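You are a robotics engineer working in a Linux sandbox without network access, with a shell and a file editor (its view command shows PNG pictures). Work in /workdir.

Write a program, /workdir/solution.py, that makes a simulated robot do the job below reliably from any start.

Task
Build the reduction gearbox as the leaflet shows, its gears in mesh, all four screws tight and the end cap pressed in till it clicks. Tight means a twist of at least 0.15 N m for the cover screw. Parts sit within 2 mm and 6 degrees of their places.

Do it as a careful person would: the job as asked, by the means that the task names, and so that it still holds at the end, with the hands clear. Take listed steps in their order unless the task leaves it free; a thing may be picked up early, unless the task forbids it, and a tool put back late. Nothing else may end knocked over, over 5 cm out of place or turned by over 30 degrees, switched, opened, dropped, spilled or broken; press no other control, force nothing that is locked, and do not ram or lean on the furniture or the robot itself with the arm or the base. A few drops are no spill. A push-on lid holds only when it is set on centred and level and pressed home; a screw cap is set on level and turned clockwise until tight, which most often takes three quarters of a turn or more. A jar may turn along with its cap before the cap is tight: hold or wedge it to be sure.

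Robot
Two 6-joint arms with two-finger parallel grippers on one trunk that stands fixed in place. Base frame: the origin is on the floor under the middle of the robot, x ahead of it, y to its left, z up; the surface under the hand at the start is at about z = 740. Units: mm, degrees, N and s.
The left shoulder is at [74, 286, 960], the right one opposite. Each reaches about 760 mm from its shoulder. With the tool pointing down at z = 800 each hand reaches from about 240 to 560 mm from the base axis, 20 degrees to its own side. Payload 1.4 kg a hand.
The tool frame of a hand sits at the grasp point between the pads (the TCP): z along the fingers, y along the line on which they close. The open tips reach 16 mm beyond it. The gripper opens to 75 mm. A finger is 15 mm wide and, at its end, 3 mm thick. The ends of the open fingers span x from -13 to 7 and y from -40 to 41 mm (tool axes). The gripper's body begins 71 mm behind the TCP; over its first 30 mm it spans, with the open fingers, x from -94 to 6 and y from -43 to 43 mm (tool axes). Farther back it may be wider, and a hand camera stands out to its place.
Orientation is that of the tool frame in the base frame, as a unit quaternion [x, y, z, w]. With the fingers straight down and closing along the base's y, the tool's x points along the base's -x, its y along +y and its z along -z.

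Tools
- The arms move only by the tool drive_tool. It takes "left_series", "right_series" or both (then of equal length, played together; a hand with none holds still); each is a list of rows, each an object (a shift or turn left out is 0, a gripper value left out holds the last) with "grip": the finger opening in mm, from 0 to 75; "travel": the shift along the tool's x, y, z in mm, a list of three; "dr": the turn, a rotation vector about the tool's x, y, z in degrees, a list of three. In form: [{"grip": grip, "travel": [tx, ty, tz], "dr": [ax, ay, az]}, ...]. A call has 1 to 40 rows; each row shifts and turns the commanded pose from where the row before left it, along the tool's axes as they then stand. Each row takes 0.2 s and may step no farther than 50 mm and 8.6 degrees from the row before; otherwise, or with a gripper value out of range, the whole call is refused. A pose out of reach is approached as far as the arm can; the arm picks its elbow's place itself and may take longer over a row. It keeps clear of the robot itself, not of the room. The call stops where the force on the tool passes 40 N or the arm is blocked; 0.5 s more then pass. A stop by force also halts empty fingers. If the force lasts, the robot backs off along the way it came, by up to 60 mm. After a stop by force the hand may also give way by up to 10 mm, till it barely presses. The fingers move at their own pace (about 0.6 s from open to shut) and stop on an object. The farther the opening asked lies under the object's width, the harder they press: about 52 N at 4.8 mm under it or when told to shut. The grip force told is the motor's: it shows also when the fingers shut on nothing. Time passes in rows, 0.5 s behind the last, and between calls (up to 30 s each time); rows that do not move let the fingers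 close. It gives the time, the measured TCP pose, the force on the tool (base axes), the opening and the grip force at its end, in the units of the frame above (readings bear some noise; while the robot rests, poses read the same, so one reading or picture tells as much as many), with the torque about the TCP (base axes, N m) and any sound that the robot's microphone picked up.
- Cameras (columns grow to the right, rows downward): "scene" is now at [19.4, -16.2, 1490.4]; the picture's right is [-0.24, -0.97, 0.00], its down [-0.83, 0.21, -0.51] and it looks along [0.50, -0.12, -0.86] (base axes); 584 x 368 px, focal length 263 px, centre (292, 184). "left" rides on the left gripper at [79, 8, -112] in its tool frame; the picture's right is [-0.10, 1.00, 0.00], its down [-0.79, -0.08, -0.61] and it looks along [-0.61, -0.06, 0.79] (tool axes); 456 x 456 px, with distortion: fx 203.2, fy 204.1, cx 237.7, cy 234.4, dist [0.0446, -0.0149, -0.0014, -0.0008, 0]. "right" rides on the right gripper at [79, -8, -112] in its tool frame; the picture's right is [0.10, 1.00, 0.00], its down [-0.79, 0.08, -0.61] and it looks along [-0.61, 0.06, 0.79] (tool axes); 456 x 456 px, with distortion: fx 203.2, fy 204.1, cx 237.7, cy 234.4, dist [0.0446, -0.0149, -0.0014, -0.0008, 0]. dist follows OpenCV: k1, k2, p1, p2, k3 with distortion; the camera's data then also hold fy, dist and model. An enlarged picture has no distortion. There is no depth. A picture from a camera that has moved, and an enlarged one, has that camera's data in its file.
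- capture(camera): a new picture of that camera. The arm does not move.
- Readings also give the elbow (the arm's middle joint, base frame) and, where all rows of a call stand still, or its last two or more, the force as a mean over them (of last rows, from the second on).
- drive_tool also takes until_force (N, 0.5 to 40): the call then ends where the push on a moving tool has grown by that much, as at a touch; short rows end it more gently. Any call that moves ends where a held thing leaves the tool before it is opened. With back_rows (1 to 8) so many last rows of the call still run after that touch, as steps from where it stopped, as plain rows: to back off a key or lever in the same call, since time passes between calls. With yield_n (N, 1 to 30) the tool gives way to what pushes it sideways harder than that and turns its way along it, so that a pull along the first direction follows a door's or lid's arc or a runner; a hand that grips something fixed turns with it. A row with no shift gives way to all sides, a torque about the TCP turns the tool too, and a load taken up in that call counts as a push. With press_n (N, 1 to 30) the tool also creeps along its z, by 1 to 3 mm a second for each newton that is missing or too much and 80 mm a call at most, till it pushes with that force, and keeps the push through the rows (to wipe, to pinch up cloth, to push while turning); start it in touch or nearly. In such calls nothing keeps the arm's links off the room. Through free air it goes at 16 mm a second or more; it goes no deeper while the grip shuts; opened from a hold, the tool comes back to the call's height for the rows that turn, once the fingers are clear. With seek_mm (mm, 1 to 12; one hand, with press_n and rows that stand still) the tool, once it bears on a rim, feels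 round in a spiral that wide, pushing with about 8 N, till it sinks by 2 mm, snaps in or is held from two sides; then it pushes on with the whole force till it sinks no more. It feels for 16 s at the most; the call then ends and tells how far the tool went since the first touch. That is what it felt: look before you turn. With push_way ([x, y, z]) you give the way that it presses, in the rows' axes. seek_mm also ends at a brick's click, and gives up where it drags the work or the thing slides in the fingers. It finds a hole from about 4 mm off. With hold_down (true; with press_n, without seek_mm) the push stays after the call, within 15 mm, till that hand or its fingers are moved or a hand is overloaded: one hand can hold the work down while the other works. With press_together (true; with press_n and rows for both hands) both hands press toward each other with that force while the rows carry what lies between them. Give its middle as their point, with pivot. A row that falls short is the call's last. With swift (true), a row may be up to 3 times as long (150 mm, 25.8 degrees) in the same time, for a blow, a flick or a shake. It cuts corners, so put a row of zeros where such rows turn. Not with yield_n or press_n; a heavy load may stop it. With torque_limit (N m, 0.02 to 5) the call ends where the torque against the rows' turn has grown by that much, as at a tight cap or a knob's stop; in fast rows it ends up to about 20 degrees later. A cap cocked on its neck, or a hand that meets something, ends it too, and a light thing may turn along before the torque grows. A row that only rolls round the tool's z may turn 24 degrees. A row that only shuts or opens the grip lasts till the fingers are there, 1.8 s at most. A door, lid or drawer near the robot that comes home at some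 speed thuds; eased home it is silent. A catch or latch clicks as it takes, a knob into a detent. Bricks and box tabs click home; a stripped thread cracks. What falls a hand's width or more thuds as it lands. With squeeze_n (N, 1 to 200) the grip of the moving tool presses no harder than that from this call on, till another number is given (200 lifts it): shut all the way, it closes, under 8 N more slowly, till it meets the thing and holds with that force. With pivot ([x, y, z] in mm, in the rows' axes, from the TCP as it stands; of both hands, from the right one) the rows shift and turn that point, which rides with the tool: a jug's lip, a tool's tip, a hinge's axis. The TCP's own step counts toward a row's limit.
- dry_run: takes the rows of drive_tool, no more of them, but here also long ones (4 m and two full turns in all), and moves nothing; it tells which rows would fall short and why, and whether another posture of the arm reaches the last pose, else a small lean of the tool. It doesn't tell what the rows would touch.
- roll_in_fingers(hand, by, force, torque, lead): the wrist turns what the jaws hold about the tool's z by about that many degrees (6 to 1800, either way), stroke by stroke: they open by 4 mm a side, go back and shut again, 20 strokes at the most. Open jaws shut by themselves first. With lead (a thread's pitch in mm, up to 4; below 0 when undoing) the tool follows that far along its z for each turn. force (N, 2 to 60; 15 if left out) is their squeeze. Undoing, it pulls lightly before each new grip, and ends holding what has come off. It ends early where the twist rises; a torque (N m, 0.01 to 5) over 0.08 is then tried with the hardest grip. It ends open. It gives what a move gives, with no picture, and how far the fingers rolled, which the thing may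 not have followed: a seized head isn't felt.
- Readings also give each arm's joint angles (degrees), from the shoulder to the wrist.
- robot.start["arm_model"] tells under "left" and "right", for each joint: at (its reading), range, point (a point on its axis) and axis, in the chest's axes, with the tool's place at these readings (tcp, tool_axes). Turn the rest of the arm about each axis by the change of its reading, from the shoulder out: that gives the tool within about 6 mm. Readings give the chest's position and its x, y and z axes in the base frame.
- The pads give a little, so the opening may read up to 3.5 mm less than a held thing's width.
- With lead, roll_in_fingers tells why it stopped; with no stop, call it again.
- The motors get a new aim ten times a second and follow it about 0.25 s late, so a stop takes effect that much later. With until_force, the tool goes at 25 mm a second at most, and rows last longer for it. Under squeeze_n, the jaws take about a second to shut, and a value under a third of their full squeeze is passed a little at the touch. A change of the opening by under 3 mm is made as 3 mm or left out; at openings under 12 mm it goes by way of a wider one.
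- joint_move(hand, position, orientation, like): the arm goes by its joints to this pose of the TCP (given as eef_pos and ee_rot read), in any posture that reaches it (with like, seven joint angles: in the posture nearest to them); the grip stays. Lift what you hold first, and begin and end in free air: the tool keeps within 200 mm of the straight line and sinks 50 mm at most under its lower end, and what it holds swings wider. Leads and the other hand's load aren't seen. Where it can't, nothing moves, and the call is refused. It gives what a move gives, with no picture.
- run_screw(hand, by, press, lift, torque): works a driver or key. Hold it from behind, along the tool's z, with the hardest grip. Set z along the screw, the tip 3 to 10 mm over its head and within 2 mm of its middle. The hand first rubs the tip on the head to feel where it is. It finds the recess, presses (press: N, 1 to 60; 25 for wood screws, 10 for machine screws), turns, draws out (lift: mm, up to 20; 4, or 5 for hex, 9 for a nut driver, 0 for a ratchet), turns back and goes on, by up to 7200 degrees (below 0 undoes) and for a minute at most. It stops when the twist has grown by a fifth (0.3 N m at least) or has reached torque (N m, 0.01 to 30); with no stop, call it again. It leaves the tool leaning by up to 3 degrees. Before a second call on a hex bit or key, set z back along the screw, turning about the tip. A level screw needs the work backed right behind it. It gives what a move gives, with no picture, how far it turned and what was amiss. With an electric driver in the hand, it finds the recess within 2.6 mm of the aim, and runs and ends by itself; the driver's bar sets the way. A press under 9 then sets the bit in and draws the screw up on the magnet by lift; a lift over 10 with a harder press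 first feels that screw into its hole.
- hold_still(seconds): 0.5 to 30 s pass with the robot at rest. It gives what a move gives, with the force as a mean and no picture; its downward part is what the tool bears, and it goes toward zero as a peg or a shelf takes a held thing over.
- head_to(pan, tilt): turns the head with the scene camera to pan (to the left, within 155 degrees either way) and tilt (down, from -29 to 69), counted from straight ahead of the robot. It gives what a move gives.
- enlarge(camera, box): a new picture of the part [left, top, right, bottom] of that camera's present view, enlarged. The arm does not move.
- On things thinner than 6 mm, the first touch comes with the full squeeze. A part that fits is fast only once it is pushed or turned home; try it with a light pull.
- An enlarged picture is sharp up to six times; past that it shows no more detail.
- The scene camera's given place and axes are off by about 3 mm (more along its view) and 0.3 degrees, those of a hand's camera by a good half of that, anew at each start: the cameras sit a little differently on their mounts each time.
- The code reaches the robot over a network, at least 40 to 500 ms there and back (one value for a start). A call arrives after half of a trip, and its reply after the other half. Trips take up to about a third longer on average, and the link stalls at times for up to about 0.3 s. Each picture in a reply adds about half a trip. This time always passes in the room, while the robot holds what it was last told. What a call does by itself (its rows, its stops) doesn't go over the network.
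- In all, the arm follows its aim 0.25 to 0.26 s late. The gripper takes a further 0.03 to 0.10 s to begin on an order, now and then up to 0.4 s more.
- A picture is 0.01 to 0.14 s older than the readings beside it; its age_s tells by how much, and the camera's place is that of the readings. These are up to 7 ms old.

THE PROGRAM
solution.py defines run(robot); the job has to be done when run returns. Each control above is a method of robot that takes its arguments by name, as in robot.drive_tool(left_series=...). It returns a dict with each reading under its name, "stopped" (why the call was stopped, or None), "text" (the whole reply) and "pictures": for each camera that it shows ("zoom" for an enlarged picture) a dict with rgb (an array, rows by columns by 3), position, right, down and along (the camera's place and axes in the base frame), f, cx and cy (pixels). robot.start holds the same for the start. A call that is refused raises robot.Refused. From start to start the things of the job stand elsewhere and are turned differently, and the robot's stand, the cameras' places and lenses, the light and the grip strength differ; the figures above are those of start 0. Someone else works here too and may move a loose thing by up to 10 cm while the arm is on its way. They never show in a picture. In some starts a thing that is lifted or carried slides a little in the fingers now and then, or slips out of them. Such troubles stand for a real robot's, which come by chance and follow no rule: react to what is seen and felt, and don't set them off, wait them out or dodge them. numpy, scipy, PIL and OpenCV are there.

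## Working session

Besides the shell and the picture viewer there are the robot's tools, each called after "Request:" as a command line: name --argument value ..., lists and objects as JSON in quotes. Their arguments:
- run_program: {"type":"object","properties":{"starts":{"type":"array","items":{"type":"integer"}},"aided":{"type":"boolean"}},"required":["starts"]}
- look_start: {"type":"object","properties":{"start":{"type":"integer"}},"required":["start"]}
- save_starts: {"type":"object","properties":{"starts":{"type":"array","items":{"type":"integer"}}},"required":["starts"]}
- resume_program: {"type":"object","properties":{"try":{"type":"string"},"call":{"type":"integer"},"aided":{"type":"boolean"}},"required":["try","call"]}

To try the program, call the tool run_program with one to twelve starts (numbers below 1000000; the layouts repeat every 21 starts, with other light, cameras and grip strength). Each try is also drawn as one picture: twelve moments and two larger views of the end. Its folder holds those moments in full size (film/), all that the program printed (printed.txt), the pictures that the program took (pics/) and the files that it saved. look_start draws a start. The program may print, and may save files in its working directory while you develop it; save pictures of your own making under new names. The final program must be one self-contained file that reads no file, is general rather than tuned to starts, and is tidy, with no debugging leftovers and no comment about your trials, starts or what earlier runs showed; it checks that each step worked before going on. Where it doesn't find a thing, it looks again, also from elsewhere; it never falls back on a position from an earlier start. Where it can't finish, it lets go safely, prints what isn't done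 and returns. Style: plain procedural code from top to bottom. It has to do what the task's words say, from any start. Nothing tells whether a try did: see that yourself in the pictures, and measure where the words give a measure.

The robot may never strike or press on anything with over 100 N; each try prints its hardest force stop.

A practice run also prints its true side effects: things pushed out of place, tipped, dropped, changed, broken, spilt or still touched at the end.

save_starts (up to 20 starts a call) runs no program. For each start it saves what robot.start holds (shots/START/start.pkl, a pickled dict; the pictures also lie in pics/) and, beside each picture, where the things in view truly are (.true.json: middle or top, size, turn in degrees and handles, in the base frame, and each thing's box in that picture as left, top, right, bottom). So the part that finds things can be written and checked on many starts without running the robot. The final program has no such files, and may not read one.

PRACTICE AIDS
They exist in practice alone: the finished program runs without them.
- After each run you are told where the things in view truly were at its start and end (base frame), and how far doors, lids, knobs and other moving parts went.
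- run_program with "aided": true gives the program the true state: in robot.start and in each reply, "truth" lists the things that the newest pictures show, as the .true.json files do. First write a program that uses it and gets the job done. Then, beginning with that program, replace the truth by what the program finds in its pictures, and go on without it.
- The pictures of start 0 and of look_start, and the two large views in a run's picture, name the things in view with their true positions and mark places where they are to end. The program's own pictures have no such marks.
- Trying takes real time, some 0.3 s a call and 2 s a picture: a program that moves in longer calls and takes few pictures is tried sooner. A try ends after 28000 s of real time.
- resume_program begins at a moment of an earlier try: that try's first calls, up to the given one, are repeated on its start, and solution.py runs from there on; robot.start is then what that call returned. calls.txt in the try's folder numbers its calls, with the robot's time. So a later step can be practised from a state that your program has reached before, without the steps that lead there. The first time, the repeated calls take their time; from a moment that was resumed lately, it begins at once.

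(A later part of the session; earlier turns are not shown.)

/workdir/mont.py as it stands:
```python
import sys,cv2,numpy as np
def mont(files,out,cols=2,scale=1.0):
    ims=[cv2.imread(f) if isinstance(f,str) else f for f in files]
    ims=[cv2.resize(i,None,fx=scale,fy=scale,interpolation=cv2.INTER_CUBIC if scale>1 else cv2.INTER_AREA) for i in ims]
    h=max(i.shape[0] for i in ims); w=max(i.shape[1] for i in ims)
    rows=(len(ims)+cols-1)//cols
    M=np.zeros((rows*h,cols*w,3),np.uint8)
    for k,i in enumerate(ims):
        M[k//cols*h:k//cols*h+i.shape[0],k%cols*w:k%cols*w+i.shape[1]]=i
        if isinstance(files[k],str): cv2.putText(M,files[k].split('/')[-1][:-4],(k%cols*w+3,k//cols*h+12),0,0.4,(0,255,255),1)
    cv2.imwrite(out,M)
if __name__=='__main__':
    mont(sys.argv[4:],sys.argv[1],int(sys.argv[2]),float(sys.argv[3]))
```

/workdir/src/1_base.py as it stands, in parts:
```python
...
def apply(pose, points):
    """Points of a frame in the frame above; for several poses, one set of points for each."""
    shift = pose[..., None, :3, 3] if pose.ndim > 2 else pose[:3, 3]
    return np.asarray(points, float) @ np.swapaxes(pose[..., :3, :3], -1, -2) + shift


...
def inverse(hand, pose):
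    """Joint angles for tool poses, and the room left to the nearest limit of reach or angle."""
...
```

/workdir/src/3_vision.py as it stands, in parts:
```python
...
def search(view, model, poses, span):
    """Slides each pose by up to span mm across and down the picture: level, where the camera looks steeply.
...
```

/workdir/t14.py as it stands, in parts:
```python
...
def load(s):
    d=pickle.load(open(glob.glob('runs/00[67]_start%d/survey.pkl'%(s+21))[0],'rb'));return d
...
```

```bash
cd /workdir && python - <<'E'
from dev import *
import re
D=pickle.load(open('runs/039_start116/dry.pkl','rb'))
print(D[5][-1][:900]);print(D[100][-1][:900])
for az,tilt,aside,z,P,t in D:
    m=re.search(r'row (\d+): ([^;]*);',t)
    if not m: print(az,tilt,aside,z,'free');continue
    k=int(m.group(1))-1;p=P[k];j,rm=inverse('right',p)
    if 'body' in m.group(2) or 'itself' in m.group(2) or rm>0:
        print(az,tilt,aside,z,'r',420-10*k,m.group(2)[:40],'cam',apply(p,[85,-8,-117]).round(),'wrist',apply(p,[-44,0,-166]).round(),j.round(),round(rm))
E
```

```text
right hand would fall short: row 27, 28, 29, 30 (row 27: the arm would meet the robot's body; short by 6.0 mm and 0.0 degrees; no clear posture reaches the last pose from here)
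right hand would fall short: row 26, 27, 28, 29, 30 (row 26: the arm would meet the robot's body; short by 10.0 mm and 0.0 degrees; no clear posture reaches the last pose from here)
-40 -25 60 760 r 140 the arm would meet the robot's body cam [ 144. -407.  902.] wrist [ 271. -352.  892.] [-14.  28. 142.  31. 104. -31.] 65
-40 -25 60 810 r 160 the arm would meet the robot's body cam [ 159. -420.  952.] wrist [ 286. -365.  942.] [-16.  19. 137.  45. 104. -33.] 77
-40 -25 60 860 r 160 the arm would meet the robot's body cam [ 159. -420. 1002.] wrist [ 286. -365.  992.] [-16.  10. 133.  58. 104. -33.] 60
-40 -25 -60 760 r 200 the arm would meet the robot's body cam [ 210. -400.  902.] wrist [ 194. -537.  892.] [-61.  34. 129.  37.  74.  37.] 92
-40 -25 -60 810 r 200 the arm would meet the robot's body cam [ 210. -400.  952.] wrist [ 194. -537.  942.] [-61.  25. 128.  48.  74.  37.] 81
-40 -25 -60 860 r 190 the arm would meet the robot's body cam [ 202. -394. 1002.] wrist [ 186. -530.  992.] [-61.  15. 126.  59.  75.  36.] 59
-40 0 0 760 r 160 the arm would meet the robot's body cam [ 112. -354.  877.] wrist [ 216. -431.  926.] [-40.  12. 151.  17.  90.  -0.] 48
-40 0 0 810 r 160 the arm would meet the robot's body cam [ 112. -354.  927.] wrist [ 216. -431.  976.] [-40.   0. 147.  33.  90.  -0.] 56
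-40 0 0 860 r 160 the arm would meet the robot's body cam [ 112. -354.  977.] wrist [ 216. -431. 1026.] [-40.  -8. 141.  48.  90.  -0.] 69
-40 0 0 930 free
-40 0 60 760 r 160 the arm would meet the robot's body cam [ 105. -439.  877.] wrist [ 224. -388.  926.] [-28.   9. 155.  15.  90. -48.] 40
-40 0 60 810 r 160 the arm would meet the robot's body cam [ 105. -439.  927.] wrist [ 224. -388.  976.] [-28.  -4. 151.  33.  90. -48.] 48
-40 0 60 860 r 150 the arm would meet the robot's body cam [  98. -433.  977.] wrist [ 216. -381. 1026.] [-27. -15. 146.  49.  90. -47.] 58
-40 0 60 930 free
-40 0 -60 760 r 210 the arm would meet the robot's body cam [ 228. -350.  877.] wrist [ 213. -478.  926.] [-49.  17. 144.  19.  90.  51.] 63
-40 0 -60 810 r 200 the arm would meet the robot's body cam [ 220. -343.  927.] wrist [ 206. -472.  976.] [-50.   5. 142.  33.  90.  50.] 65
-40 0 -60 860 r 180 the arm would meet the robot's body cam [ 205. -331.  977.] wrist [ 190. -459. 1026.] [-51.  -8. 140.  47.  90.  49.] 70
-40 0 -60 930 free
-40 20 0 760 r 280 the arm would meet the robot's body cam [ 178. -409.  841.] wrist [ 263. -470.  931.] [-40.  18. 143.  -0.  90.   0.] 65
-40 20 0 810 r 180 the arm would meet the robot's body cam [ 101. -345.  891.] wrist [ 186. -406.  981.] [-40. -16. 160.  16.  90.   0.] 30
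-40 20 0 860 r 200 the arm would meet the robot's body cam [ 116. -358.  941.] wrist [ 201. -419. 1031.] [-40. -20. 149.  31.  90.  -0.] 53
-40 20 0 930 r 170 the arm would meet the robot's body cam [  93. -338. 1011.] wrist [ 178. -399. 1101.] [-40. -33. 139.  54.  90.  -0.] 69
-40 20 60 760 r 190 the arm would meet the robot's body cam [  96. -471.  841.] wrist [ 191. -427.  931.] [-44.   5. 158.   7.  72. -63.] 33
-40 20 60 810 r 180 the arm would meet the robot's body cam [  88. -464.  891.] wrist [ 183. -421.  981.] [-44. -11. 155.  26.  72. -63.] 39
-40 20 60 860 r 150 the arm would meet the robot's body cam [  65. -445.  941.] wrist [ 160. -402. 1031.] [-45. -28. 152.  47.  72. -64.] 45
-40 20 60 930 free
-40 20 -60 760 r 210 the arm would meet the robot's body cam [ 234. -316.  841.] wrist [ 224. -420.  931.] [-36.   9. 154.   8. 108.  62.] 42
-40 20 -60 810 r 200 the arm would meet the robot's body cam [ 226. -309.  891.] wrist [ 216. -413.  981.] [-36.  -6. 151.  25. 108.  63.] 47
-40 20 -60 860 r 180 the arm would meet the robot's body cam [ 211. -296.  941.] wrist [ 201. -401. 1031.] [-36. -20. 148.  43. 108.  63.] 55
-40 20 -60 930 free
-40 35 0 760 r 290 the arm would meet the robot's body cam [ 172. -405.  807.] wrist [ 237. -448.  921.] [-40.  15. 155. -26.  90.  -0.] 39
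-40 35 0 810 r 290 the arm would meet the robot's body cam [ 172. -405.  857.] wrist [ 237. -448.  971.] [-40.   1. 152.  -8.  90.  -0.] 45
-40 35 0 860 r 200 the arm would meet the robot's body cam [ 103. -347.  907.] wrist [ 168. -391. 1021.] [-40. -37. 161.  20.  90.  -0.] 28
-40 35 0 930 r 210 the arm would meet the robot's body cam [ 111. -353.  977.] wrist [ 176. -397. 1091.] [-40. -38. 145.  38.  90.  -0.] 59
-40 35 60 760 r 200 the arm would meet the robot's body cam [  87. -483.  807.] wrist [ 158. -449.  921.] [-57.   8. 160.   3.  56. -74.] 30
-40 35 60 810 r 200 the arm would meet the robot's body cam [  87. -483.  857.] wrist [ 158. -449.  971.] [-57.  -7. 156.  22.  56. -74.] 39
-40 35 60 860 r 150 the arm would meet the robot's body cam [  49. -451.  907.] wrist [ 119. -417. 1021.] [-63. -29. 155.  49.  55. -82.] 40
-40 35 60 930 r 130 the arm would meet the robot's body cam [  34. -438.  977.] wrist [ 104. -404. 1091.] [-67. -38. 142.  74.  55. -86.] 29
-40 35 -60 760 r 210 the arm would meet the robot's body cam [ 237. -299.  807.] wrist [ 231. -377.  921.] [-24.   9. 158.   3. 124.  73.] 34
-40 35 -60 810 r 200 the arm would meet the robot's body cam [ 229. -293.  857.] wrist [ 223. -370.  971.] [-23.  -7. 156.  22. 124.  74.] 39
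-40 35 -60 860 r 180 the arm would meet the robot's body cam [ 214. -280.  907.] wrist [ 208. -357. 1021.] [-21. -22. 151.  43. 124.  76.] 47
-40 35 -60 930 free
-40 48 0 760 r 290 the arm would meet the robot's body cam [ 167. -400.  775.] wrist [ 210. -426.  904.] [-40.  22. 167. -57.  90.   0.] 17
-40 48 0 810 r 300 the arm would meet the robot's body cam [ 174. -407.  825.] wrist [ 218. -432.  954.] [-40.   2. 163. -33.  90.   0.] 24
-40 48 0 860 r 220 the arm would meet the robot's body cam [ 113. -355.  875.] wrist [ 157. -381. 1004.] [-40. -43. 170.   5.  90.   0.] 10
-40 48 0 930 r 220 the arm would meet the robot's body cam [ 113. -355.  945.] wrist [ 157. -381. 1074.] [-40. -50. 155.  27.  90.   0.] 40
-40 48 60 760 r 210 the arm would meet the robot's body cam [  88. -492.  775.] wrist [ 133. -467.  904.] [-67.  15. 158.   3.  42. -85.] 34
-40 48 60 810 r 210 the arm would meet the robot's body cam [  88. -492.  825.] wrist [ 133. -467.  954.] [-67.  -0. 155.  21.  42. -85.] 40
-40 48 60 860 r 150 the arm would meet the robot's body cam [  42. -453.  875.] wrist [  87. -429. 1004.] [ -78.  -21.  155.   54.   43. -102.] 31
-40 48 60 930 r 130 the arm would meet the robot's body cam [  27. -440.  945.] wrist [  71. -416. 1074.] [ -84.  -30.  144.   82.   44. -111.] 12
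-40 48 -60 760 r 210 the arm would meet the robot's body cam [ 238. -292.  775.] wrist [ 237. -342.  904.] [-13.  15. 158.   3. 138.  85.] 34
-40 48 -60 810 r 200 the arm would meet the robot's body cam [ 230. -286.  825.] wrist [ 230. -336.  954.] [-12.  -2. 157.  23. 138.  87.] 37
-40 48 -60 860 r 180 the arm would meet the robot's body cam [ 215. -273.  875.] wrist [ 214. -323. 1004.] [ -9. -16. 153.  45. 138.  92.] 45
-40 48 -60 930 r 130 the arm would meet the robot's body cam [ 177. -241.  945.] wrist [ 176. -291. 1074.] [  4. -30. 144.  82. 136. 111.] 12
0 -25 60 760 r 140 the arm would meet the robot's body cam [ 193. -328.  902.] wrist [ 255. -205.  892.] [ 26.  28. 142.  31. 104. -31.] 65
0 -25 60 810 r 140 the arm would meet the robot's body cam [ 193. -328.  952.] wrist [ 255. -205.  942.] [ 26.  16. 141.  44. 104. -31.] 68
0 -25 -60 760 r 140 the arm would meet the robot's body cam [ 179. -280.  902.] wrist [ 255. -395.  892.] [-26.  28. 142.  31.  76.  31.] 65
0 -25 -60 810 r 140 the arm would meet the robot's body cam [ 179. -280.  952.] wrist [ 255. -395.  942.] [-26.  16. 141.  44.  76.  31.] 68
0 0 0 760 r 140 the arm would meet the robot's body cam [ 115. -308.  877.] wrist [ 244. -300.  926.] [  0.   9. 156.  15.  90.   0.] 39
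0 0 0 810 r 160 the arm would meet the robot's body cam [ 135. -308.  927.] wrist [ 264. -300.  976.] [  0.   0. 147.  33.  90.   0.] 56
0 0 0 860 r 160 the arm would meet the robot's body cam [ 135. -308.  977.] wrist [ 264. -300. 1026.] [  0.  -8. 141.  48.  90.   0.] 69
0 0 0 930 free
0 0 60 760 r 150 the arm would meet the robot's body cam [ 174. -378.  877.] wrist [ 232. -262.  926.] [ 13.   8. 157.  15.  90. -47.] 35
0 0 60 810 r 150 the arm would meet the robot's body cam [ 174. -378.  927.] wrist [ 232. -262.  976.] [ 13.  -6. 153.  33.  90. -47.] 44
0 0 60 860 r 140 the arm would meet the robot's body cam [ 164. -378.  977.] wrist [ 222. -262. 1026.] [ 13. -18. 148.  50.  90. -47.] 55
0 0 60 930 free
0 0 -60 760 r 150 the arm would meet the robot's body cam [ 161. -230.  877.] wrist [ 232. -338.  926.] [-13.   8. 157.  15.  90.  47.] 35
0 0 -60 810 r 150 the arm would meet the robot's body cam [ 161. -230.  927.] wrist [ 232. -338.  976.] [-13.  -6. 153.  33.  90.  47.] 44
0 0 -60 860 r 140 the arm would meet the robot's body cam [ 151. -230.  977.] wrist [ 222. -338. 1026.] [-13. -18. 148.  50.  90.  47.] 55
0 0 -60 930 free
0 20 0 760 r 230 the arm would meet the robot's body cam [ 170. -308.  841.] wrist [ 275. -300.  931.] [  0.  10. 154.  -4.  90.   0.] 41
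0 20 0 810 r 170 the arm would meet the robot's body cam [ 110. -308.  891.] wrist [ 215. -300.  981.] [  0. -19. 162.  17.  90.   0.] 26
0 20 0 860 r 200 the arm would meet the robot's body cam [ 140. -308.  941.] wrist [ 245. -300. 1031.] [  0. -20. 149.  31.  90.   0.] 53
0 20 0 930 r 170 the arm would meet the robot's body cam [ 110. -308. 1011.] wrist [ 215. -300. 1101.] [  0. -33. 139.  54.  90.   0.] 69
0 20 60 760 r 160 the arm would meet the robot's body cam [ 167. -408.  841.] wrist [ 212. -313.  931.] [ -5.  -1. 165.   7.  72. -64.] 20
0 20 60 810 r 160 the arm would meet the robot's body cam [ 167. -408.  891.] wrist [ 212. -313.  981.] [ -5. -16. 159.  28.  72. -64.] 32
0 20 60 860 r 140 the arm would meet the robot's body cam [ 147. -408.  941.] wrist [ 192. -313. 1031.] [ -6. -31. 154.  49.  72. -64.] 42
0 20 60 930 free
0 20 -60 760 r 180 the arm would meet the robot's body cam [ 173. -200.  841.] wrist [ 232. -287.  931.] [  4.   4. 161.   7. 108.  63.] 29
0 20 -60 810 r 160 the arm would meet the robot's body cam [ 153. -200.  891.] wrist [ 212. -287.  981.] [  5. -16. 159.  28. 108.  64.] 32
0 20 -60 860 r 140 the arm would meet the robot's body cam [ 133. -200.  941.] wrist [ 192. -287. 1031.] [  6. -31. 154.  49. 108.  64.] 42
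0 20 -60 930 free
0 35 0 760 r 250 the arm would meet the robot's body cam [ 173. -308.  807.] wrist [ 251. -300.  921.] [  0.  10. 165. -29.  90.   0.] 21
0 35 0 810 r 250 the arm would meet the robot's body cam [ 173. -308.  857.] wrist [ 251. -300.  971.] [  0.  -8. 161.  -7.  90.   0.] 29
0 35 0 860 r 200 the arm would meet the robot's body cam [ 123. -308.  907.] wrist [ 201. -300. 1021.] [  0. -37. 161.  20.  90.   0.] 28
0 35 0 930 r 210 the arm would meet the robot's body cam [ 133. -308.  977.] wrist [ 211. -300. 1091.] [  0. -38. 145.  38.  90.   0.] 59
0 35 60 760 r 170 the arm would meet the robot's body cam [ 169. -422.  807.] wrist [ 200. -351.  921.] [-20.   3. 166.   4.  56. -78.] 19
0 35 60 810 r 170 the arm would meet the robot's body cam [ 169. -422.  857.] wrist [ 200. -351.  971.] [-20. -14. 161.  27.  56. -78.] 29
0 35 60 860 r 130 the arm would meet the robot's body cam [ 129. -422.  907.] wrist [ 160. -351. 1021.] [-27. -34. 157.  55.  55. -86.] 36
0 35 60 930 r 130 the arm would meet the robot's body cam [ 129. -422.  977.] wrist [ 160. -351. 1091.] [-27. -38. 142.  74.  55. -86.] 29
0 35 -60 760 r 190 the arm would meet the robot's body cam [ 175. -186.  807.] wrist [ 220. -249.  921.] [ 18.   6. 162.   3. 124.  75.] 26
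0 35 -60 810 r 190 the arm would meet the robot's body cam [ 175. -186.  857.] wrist [ 220. -249.  971.] [ 18.  -9. 157.  24. 124.  75.] 35
0 35 -60 860 r 130 the arm would meet the robot's body cam [ 115. -186.  907.] wrist [ 160. -249. 1021.] [ 27. -34. 157.  55. 125.  86.] 36
0 35 -60 930 free
0 48 0 760 r 250 the arm would meet the robot's body cam [ 166. -308.  775.] wrist [ 216. -300.  904.] [  0.  22. 176. -66.  90.   0.] -2
0 48 0 810 r 250 the arm would meet the robot's body cam [ 166. -308.  825.] wrist [ 216. -300.  954.] [  0. -11. 173. -31.  90.   0.] 3
0 48 0 860 r 190 the arm would meet the robot's body cam [ 106. -308.  875.] wrist [ 156. -300. 1004.] [  0. -60. 173.  19.  90.   0.] 5
0 48 0 930 r 220 the arm would meet the robot's body cam [ 136. -308.  945.] wrist [ 186. -300. 1074.] [  0. -50. 155.  27.  90.   0.] 40
0 48 60 760 r 170 the arm would meet the robot's body cam [ 165. -429.  775.] wrist [ 183. -381.  904.] [-34.  12. 164.   8.  42. -95.] 22
0 48 60 810 r 170 the arm would meet the robot's body cam [ 165. -429.  825.] wrist [ 183. -381.  954.] [-34.  -6. 160.  30.  42. -95.] 29
0 48 60 860 r 130 the arm would meet the robot's body cam [ 125. -429.  875.] wrist [ 143. -381. 1004.] [ -44.  -22.  157.   61.   44. -111.] 14
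0 48 60 930 r 130 the arm would meet the robot's body cam [ 125. -429.  945.] wrist [ 143. -381. 1074.] [ -44.  -30.  144.   82.   44. -111.] 12
0 48 -60 760 r 190 the arm would meet the robot's body cam [ 171. -179.  775.] wrist [ 203. -219.  904.] [ 30.  14. 161.   5. 138.  89.] 28
0 48 -60 810 r 190 the arm would meet the robot's body cam [ 171. -179.  825.] wrist [ 203. -219.  954.] [ 30.  -3. 158.  25. 138.  89.] 34
0 48 -60 860 r 130 the arm would meet the robot's body cam [ 111. -179.  875.] wrist [ 143. -219. 1004.] [ 44. -22. 157.  61. 136. 111.] 14
0 48 -60 930 r 130 the arm would meet the robot's body cam [ 111. -179.  945.] wrist [ 143. -219. 1074.] [ 44. -30. 144.  82. 136. 111.] 12
30 -25 60 760 r 190 the arm would meet the robot's body cam [ 233. -233.  902.] wrist [225. -95. 892.] [ 51.  33. 131.  36. 105. -36.] 88
30 -25 60 810 r 190 the arm would meet the robot's body cam [ 233. -233.  952.] wrist [225. -95. 942.] [ 51.  23. 130.  47. 105. -36.] 82
30 -25 -60 760 r 130 the arm would meet the robot's body cam [ 145. -228.  902.] wrist [ 268. -290.  892.] [  3.  27. 145.  30.  77.  30.] 61
30 -25 -60 810 r 150 the arm would meet the robot's body cam [ 162. -218.  952.] wrist [ 285. -280.  942.] [  5.  18. 139.  44.  76.  32.] 72
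30 -25 -60 860 r 150 the arm would meet the robot's body cam [ 162. -218. 1002.] wrist [ 285. -280.  992.] [  5.   8. 135.  58.  76.  32.] 61
30 0 0 760 r 150 the arm would meet the robot's body cam [ 120. -274.  877.] wrist [ 228. -203.  926.] [ 30.  11. 153.  16.  90.  -0.] 43
30 0 0 810 r 160 the arm would meet the robot's body cam [ 129. -269.  927.] wrist [ 237. -198.  976.] [ 30.   0. 147.  33.  90.   0.] 56
30 0 0 860 r 160 the arm would meet the robot's body cam [ 129. -269.  977.] wrist [ 237. -198. 1026.] [ 30.  -8. 141.  48.  90.   0.] 69
30 0 0 930 free
30 0 60 760 r 190 the arm would meet the robot's body cam [ 233. -290.  877.] wrist [ 225. -161.  926.] [ 40.  14. 148.  17.  90. -50.] 53
30 0 60 810 r 180 the arm would meet the robot's body cam [ 224. -295.  927.] wrist [ 216. -166.  976.] [ 41.   1. 147.  33.  90. -49.] 57
30 0 60 860 r 160 the arm would meet the robot's body cam [ 207. -305.  977.] wrist [ 199. -176. 1026.] [ 42. -12. 144.  48.  90. -48.] 62
30 0 60 930 free
30 0 -60 760 r 150 the arm would meet the robot's body cam [ 112. -189.  877.] wrist [ 228. -247.  926.] [ 17.   8. 157.  15.  90.  47.] 35
30 0 -60 810 r 150 the arm would meet the robot's body cam [ 112. -189.  927.] wrist [ 228. -247.  976.] [ 17.  -6. 153.  33.  90.  47.] 44
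30 0 -60 860 r 140 the arm would meet the robot's body cam [ 104. -194.  977.] wrist [ 219. -252. 1026.] [ 17. -18. 148.  50.  90.  47.] 55
30 0 -60 930 free
30 20 0 760 r 250 the arm would meet the robot's body cam [ 177. -242.  841.] wrist [ 263. -183.  931.] [ 30.  13. 150.  -3.  90.  -0.] 50
30 20 0 810 r 170 the arm would meet the robot's body cam [ 107. -282.  891.] wrist [ 194. -223.  981.] [ 30. -19. 162.  17.  90.   0.] 26
30 20 0 860 r 200 the arm would meet the robot's body cam [ 133. -267.  941.] wrist [ 220. -208. 1031.] [ 30. -20. 149.  31.  90.   0.] 53
30 20 0 930 r 170 the arm would meet the robot's body cam [ 107. -282. 1011.] wrist [ 194. -223. 1101.] [ 30. -33. 139.  54.  90.   0.] 69
30 20 60 760 r 190 the arm would meet the robot's body cam [ 233. -325.  841.] wrist [ 225. -220.  931.] [ 26.   5. 158.   7.  72. -63.] 33
30 20 60 810 r 180 the arm would meet the robot's body cam [ 224. -330.  891.] wrist [ 216. -225.  981.] [ 26. -11. 155.  26.  72. -63.] 39
30 20 60 860 r 160 the arm would meet the robot's body cam [ 207. -340.  941.] wrist [ 199. -235. 1031.] [ 25. -25. 151.  45.  72. -64.] 48
30 20 60 930 free
30 20 -60 760 r 260 the arm would meet the robot's body cam [ 177. -117.  841.] wrist [ 272. -162.  931.] [ 33.  17. 142.  11. 108.  62.] 66
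30 20 -60 810 r 170 the arm would meet the robot's body cam [  99. -162.  891.] wrist [ 194. -207.  981.] [ 35. -13. 157.  27. 108.  63.] 35
30 20 -60 860 r 140 the arm would meet the robot's body cam [  73. -177.  941.] wrist [ 168. -222. 1031.] [ 36. -31. 154.  49. 108.  64.] 42
30 20 -60 930 free
30 35 0 760 r 260 the arm would meet the robot's body cam [ 171. -245.  807.] wrist [ 234. -200.  921.] [ 30.  11. 162. -29.  90.  -0.] 25
30 35 0 810 r 260 the arm would meet the robot's body cam [ 171. -245.  857.] wrist [ 234. -200.  971.] [ 30.  -6. 159.  -8.  90.  -0.] 33
30 35 0 860 r 200 the arm would meet the robot's body cam [ 119. -275.  907.] wrist [ 182. -230. 1021.] [ 30. -37. 161.  20.  90.   0.] 28
30 35 0 930 r 210 the arm would meet the robot's body cam [ 127. -270.  977.] wrist [ 191. -225. 1091.] [ 30. -38. 145.  38.  90.   0.] 59
30 35 60 760 r 190 the arm would meet the robot's body cam [ 233. -342.  807.] wrist [ 225. -264.  921.] [ 12.   6. 162.   3.  56. -75.] 26
30 35 60 810 r 180 the arm would meet the robot's body cam [ 224. -347.  857.] wrist [ 216. -269.  971.] [ 11. -12. 159.  25.  56. -76.] 32
30 35 60 860 r 160 the arm would meet the robot's body cam [ 207. -357.  907.] wrist [ 199. -279. 1021.] [  9. -27. 154.  47.  55. -80.] 42
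30 35 60 930 r 130 the arm would meet the robot's body cam [ 181. -372.  977.] wrist [ 173. -294. 1091.] [  3. -38. 142.  74.  55. -86.] 29
30 35 -60 760 r 280 the arm would meet the robot's body cam [180. -99. 807.] wrist [ 251. -130.  921.] [ 42.  19. 143.   5. 123.  68.] 64
30 35 -60 810 r 280 the arm would meet the robot's body cam [180. -99. 857.] wrist [ 251. -130.  971.] [ 42.   9. 140.  19. 123.  68.] 71
30 35 -60 860 r 140 the arm would meet the robot's body cam [  59. -169.  907.] wrist [ 130. -200. 1021.] [ 55. -32. 156.  52. 125.  84.] 38
30 35 -60 930 free
30 48 0 760 r 250 the arm would meet the robot's body cam [ 156. -254.  775.] wrist [ 195. -222.  904.] [ 30.  22. 176. -66.  90.  -0.] -2
30 48 0 810 r 270 the arm would meet the robot's body cam [ 173. -244.  825.] wrist [ 212. -212.  954.] [ 30.  -5. 169. -32.  90.  -0.] 11
30 48 0 860 r 200 the arm would meet the robot's body cam [ 113. -279.  875.] wrist [ 152. -247. 1004.] [ 30. -54. 172.  14.  90.  -0.] 6
30 48 0 930 r 220 the arm would meet the robot's body cam [ 130. -269.  945.] wrist [ 169. -237. 1074.] [ 30. -50. 155.  27.  90.  -0.] 40
30 48 60 760 r 190 the arm would meet the robot's body cam [ 233. -349.  775.] wrist [ 225. -299.  904.] [  0.  14. 161.   5.  42. -89.] 28
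30 48 60 810 r 180 the arm would meet the robot's body cam [ 224. -354.  825.] wrist [ 216. -304.  954.] [ -1.  -5. 159.  27.  42. -92.] 32
30 48 60 860 r 160 the arm would meet the robot's body cam [ 207. -364.  875.] wrist [ 199. -314. 1004.] [ -6. -19. 155.  51.  42. -99.] 39
30 48 60 930 r 130 the arm would meet the robot's body cam [ 181. -379.  945.] wrist [ 173. -329. 1074.] [ -14.  -30.  144.   82.   44. -111.] 12
30 48 -60 760 r 280 the arm would meet the robot's body cam [174. -95. 775.] wrist [ 221. -113.  904.] [ 49.  23. 145.   0. 137.  74.] 60
30 48 -60 810 r 280 the arm would meet the robot's body cam [174. -95. 825.] wrist [ 221. -113.  954.] [ 49.  11. 143.  15. 137.  74.] 64
30 48 -60 860 r 140 the arm would meet the robot's body cam [  53. -165.  875.] wrist [ 100. -183. 1004.] [ 71. -22. 156.  58. 137. 106.] 23
30 48 -60 930 r 130 the arm would meet the robot's body cam [  44. -170.  945.] wrist [  91. -188. 1074.] [ 74. -30. 144.  82. 136. 111.] 12
60 -25 60 760 r 400 the arm would meet the robot's body cam [281.  27. 902.] wrist [205. 142. 892.] [ 72.  65.  64.  68. 108. -45.] 40
60 -25 60 810 r 420 the arm would meet the robot's body cam [291.  44. 952.] wrist [215. 159. 942.] [ 71.  66.  51.  81. 108. -46.] 15
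60 -25 60 860 r 300 the arm would meet the robot's body cam [ 231.  -60. 1002.] wrist [155.  55. 992.] [ 75.  34.  97.  67. 107. -42.] 42
60 -25 -60 760 r 180 the arm would meet the robot's body cam [ 122. -152.  902.] wrist [ 260. -144.  892.] [ 38.  32. 133.  35.  75.  35.] 83
60 -25 -60 810 r 220 the arm would meet the robot's body cam [ 142. -117.  952.] wrist [ 280. -109.  942.] [ 41.  27. 123.  49.  74.  38.] 77
60 -25 -60 860 r 220 the arm would meet the robot's body cam [ 142. -117. 1002.] wrist [ 280. -109.  992.] [ 41.  20. 119.  60.  74.  38.] 56
60 0 0 760 r 310 the arm would meet the robot's body cam [ 179. -109.  877.] wrist [237.   7. 926.] [ 60.  35. 112.  32.  90.  -0.] 111
60 0 0 810 r 310 the arm would meet the robot's body cam [ 179. -109.  927.] wrist [237.   7. 976.] [ 60.  28. 110.  42.  90.  -0.] 92
60 0 0 860 r 280 the arm would meet the robot's body cam [ 164. -135.  977.] wrist [ 222.  -19. 1026.] [ 60.  17. 113.  50.  90.  -0.] 76
60 0 0 930 free
60 0 60 760 r 400 the arm would meet the robot's body cam [309. -23. 877.] wrist [238.  85. 926.] [ 65.  47.  90.  43.  90. -55.] 91
60 0 60 810 r 380 the arm would meet the robot's body cam [299. -41. 927.] wrist [228.  67. 976.] [ 65.  38.  94.  48.  90. -55.] 80
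60 0 60 860 r 290 the arm would meet the robot's body cam [ 254. -118.  977.] wrist [ 183.  -11. 1026.] [ 67.  15. 115.  49.  90. -53.] 77
60 0 60 930 free
60 0 -60 760 r 210 the arm would meet the robot's body cam [  80. -126.  877.] wrist [ 209. -118.  926.] [ 51.  17. 144.  19.  90.  51.] 63
60 0 -60 810 r 210 the arm would meet the robot's body cam [  80. -126.  927.] wrist [ 209. -118.  976.] [ 51.   7. 140.  33.  90.  51.] 70
60 0 -60 860 r 210 the arm would meet the robot's body cam [  80. -126.  977.] wrist [ 209. -118. 1026.] [ 51.  -1. 134.  47.  90.  51.] 82
60 0 -60 930 free
60 20 0 760 r 330 the arm would meet the robot's body cam [ 172. -122.  841.] wrist [217. -28. 931.] [ 60.  25. 130.   5.  90.  -0.] 90
60 20 0 810 r 330 the arm would meet the robot's body cam [ 172. -122.  891.] wrist [217. -28. 981.] [ 60.  17. 127.  16.  90.  -0.] 96
60 20 0 860 r 280 the arm would meet the robot's body cam [ 147. -165.  941.] wrist [ 192.  -71. 1031.] [ 60.  -0. 133.  27.  90.  -0.] 84
60 20 0 930 r 170 the arm would meet the robot's body cam [  92. -261. 1011.] wrist [ 137. -166. 1101.] [ 60. -33. 139.  54.  90.  -0.] 69
60 20 60 760 r 370 the arm would meet the robot's body cam [312. -79. 841.] wrist [253.   7. 931.] [ 58.  34. 113.  23.  72. -61.] 115
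60 20 60 810 r 330 the arm would meet the robot's body cam [ 292. -114.  891.] wrist [233. -28. 981.] [ 58.  20. 121.  29.  72. -61.] 107
60 20 60 860 r 280 the arm would meet the robot's body cam [ 267. -157.  941.] wrist [ 208.  -71. 1031.] [ 57.   4. 128.  39.  72. -61.] 94
60 20 60 930 free
60 20 -60 760 r 420 the arm would meet the robot's body cam [150.  56. 841.] wrist [255.  64. 931.] [ 62.  42.  98.  30. 108.  60.] 115
60 20 -60 810 r 250 the arm would meet the robot's body cam [ 65. -91. 891.] wrist [170. -83. 981.] [ 63.   5. 141.  25. 108.  62.] 69
60 20 -60 860 r 210 the arm would meet the robot's body cam [  45. -126.  941.] wrist [ 150. -118. 1031.] [ 64. -12. 142.  40. 108.  62.] 65
60 20 -60 930 free
60 35 0 760 r 350 the arm would meet the robot's body cam [ 174. -119.  807.] wrist [205. -48. 921.] [ 60.  23. 141. -19.  90.  -0.] 68
60 35 0 810 r 350 the arm would meet the robot's body cam [ 174. -119.  857.] wrist [205. -48. 971.] [ 60.  13. 139.  -6.  90.  -0.] 73
60 35 0 860 r 280 the arm would meet the robot's body cam [ 139. -180.  907.] wrist [ 170. -109. 1021.] [ 60. -12. 148.   9.  90.   0.] 54
60 35 0 930 r 210 the arm would meet the robot's body cam [ 104. -241.  977.] wrist [ 135. -169. 1091.] [ 60. -38. 145.  38.  90.  -0.] 59
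60 35 60 760 r 350 the arm would meet the robot's body cam [ 310. -111.  807.] wrist [265. -48. 921.] [ 51.  29. 126.  11.  58. -65.] 98
60 35 60 810 r 310 the arm would meet the robot's body cam [ 290. -146.  857.] wrist [245. -83. 971.] [ 50.  14. 133.  20.  57. -66.] 84
60 35 60 860 r 280 the arm would meet the robot's body cam [ 275. -172.  907.] wrist [ 230. -109. 1021.] [ 48.   1. 134.  33.  57. -68.] 82
60 35 60 930 r 130 the arm would meet the robot's body cam [ 200. -302.  977.] wrist [ 155. -239. 1091.] [ 33. -38. 142.  74.  55. -86.] 29
60 35 -60 760 r 420 the arm would meet the robot's body cam [133.  56. 807.] wrist [211.  64. 921.] [ 67.  40. 107.  19. 122.  63.] 110
60 35 -60 810 r 420 the arm would meet the robot's body cam [133.  56. 857.] wrist [211.  64. 971.] [ 67.  33. 104.  28. 122.  63.] 110
60 35 -60 860 r 210 the arm would meet the robot's body cam [  28. -126.  907.] wrist [ 106. -118. 1021.] [ 76. -15. 147.  38. 124.  73.] 56
60 35 -60 930 free
60 48 0 760 r 360 the arm would meet the robot's body cam [ 175. -117.  775.] wrist [193. -70. 904.] [ 60.  27. 150. -45.  90.   0.] 49
60 48 0 810 r 360 the arm would meet the robot's body cam [ 175. -117.  825.] wrist [193. -70. 954.] [ 60.  13. 149. -30.  90.   0.] 52
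60 48 0 860 r 280 the arm would meet the robot's body cam [ 135. -186.  875.] wrist [ 153. -139. 1004.] [ 60. -19. 161. -10.  90.   0.] 28
60 48 0 930 r 220 the arm would meet the robot's body cam [ 105. -238.  945.] wrist [ 123. -191. 1074.] [ 60. -50. 155.  27.  90.  -0.] 40
60 48 60 760 r 320 the arm would meet the robot's body cam [ 299. -143.  775.] wrist [ 267. -104.  904.] [ 43.  27. 137.   2.  44. -70.] 77
60 48 60 810 r 300 the arm would meet the robot's body cam [ 289. -161.  825.] wrist [ 257. -122.  954.] [ 42.  14. 139.  14.  43. -72.] 72
60 48 60 860 r 290 the arm would meet the robot's body cam [ 284. -169.  875.] wrist [ 252. -130. 1004.] [ 41.   3. 136.  28.  43. -73.] 78
60 48 60 930 r 130 the arm would meet the robot's body cam [ 204. -308.  945.] wrist [ 172. -269. 1074.] [  16.  -30.  144.   82.   44. -111.] 12
60 48 -60 760 r 420 the arm would meet the robot's body cam [126.  56. 775.] wrist [176.  64. 904.] [ 72.  40. 112.   9. 135.  65.] 86
60 48 -60 810 r 420 the arm would meet the robot's body cam [126.  56. 825.] wrist [176.  64. 954.] [ 72.  33. 110.  19. 135.  65.] 86
60 48 -60 860 r 210 the arm would meet the robot's body cam [  21. -126.  875.] wrist [  71. -118. 1004.] [ 87. -11. 149.  38. 138.  85.] 52
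60 48 -60 930 r 130 the arm would meet the robot's body cam [ -19. -195.  945.] wrist [  31. -187. 1074.] [104. -30. 144.  82. 136. 111.] 12
```

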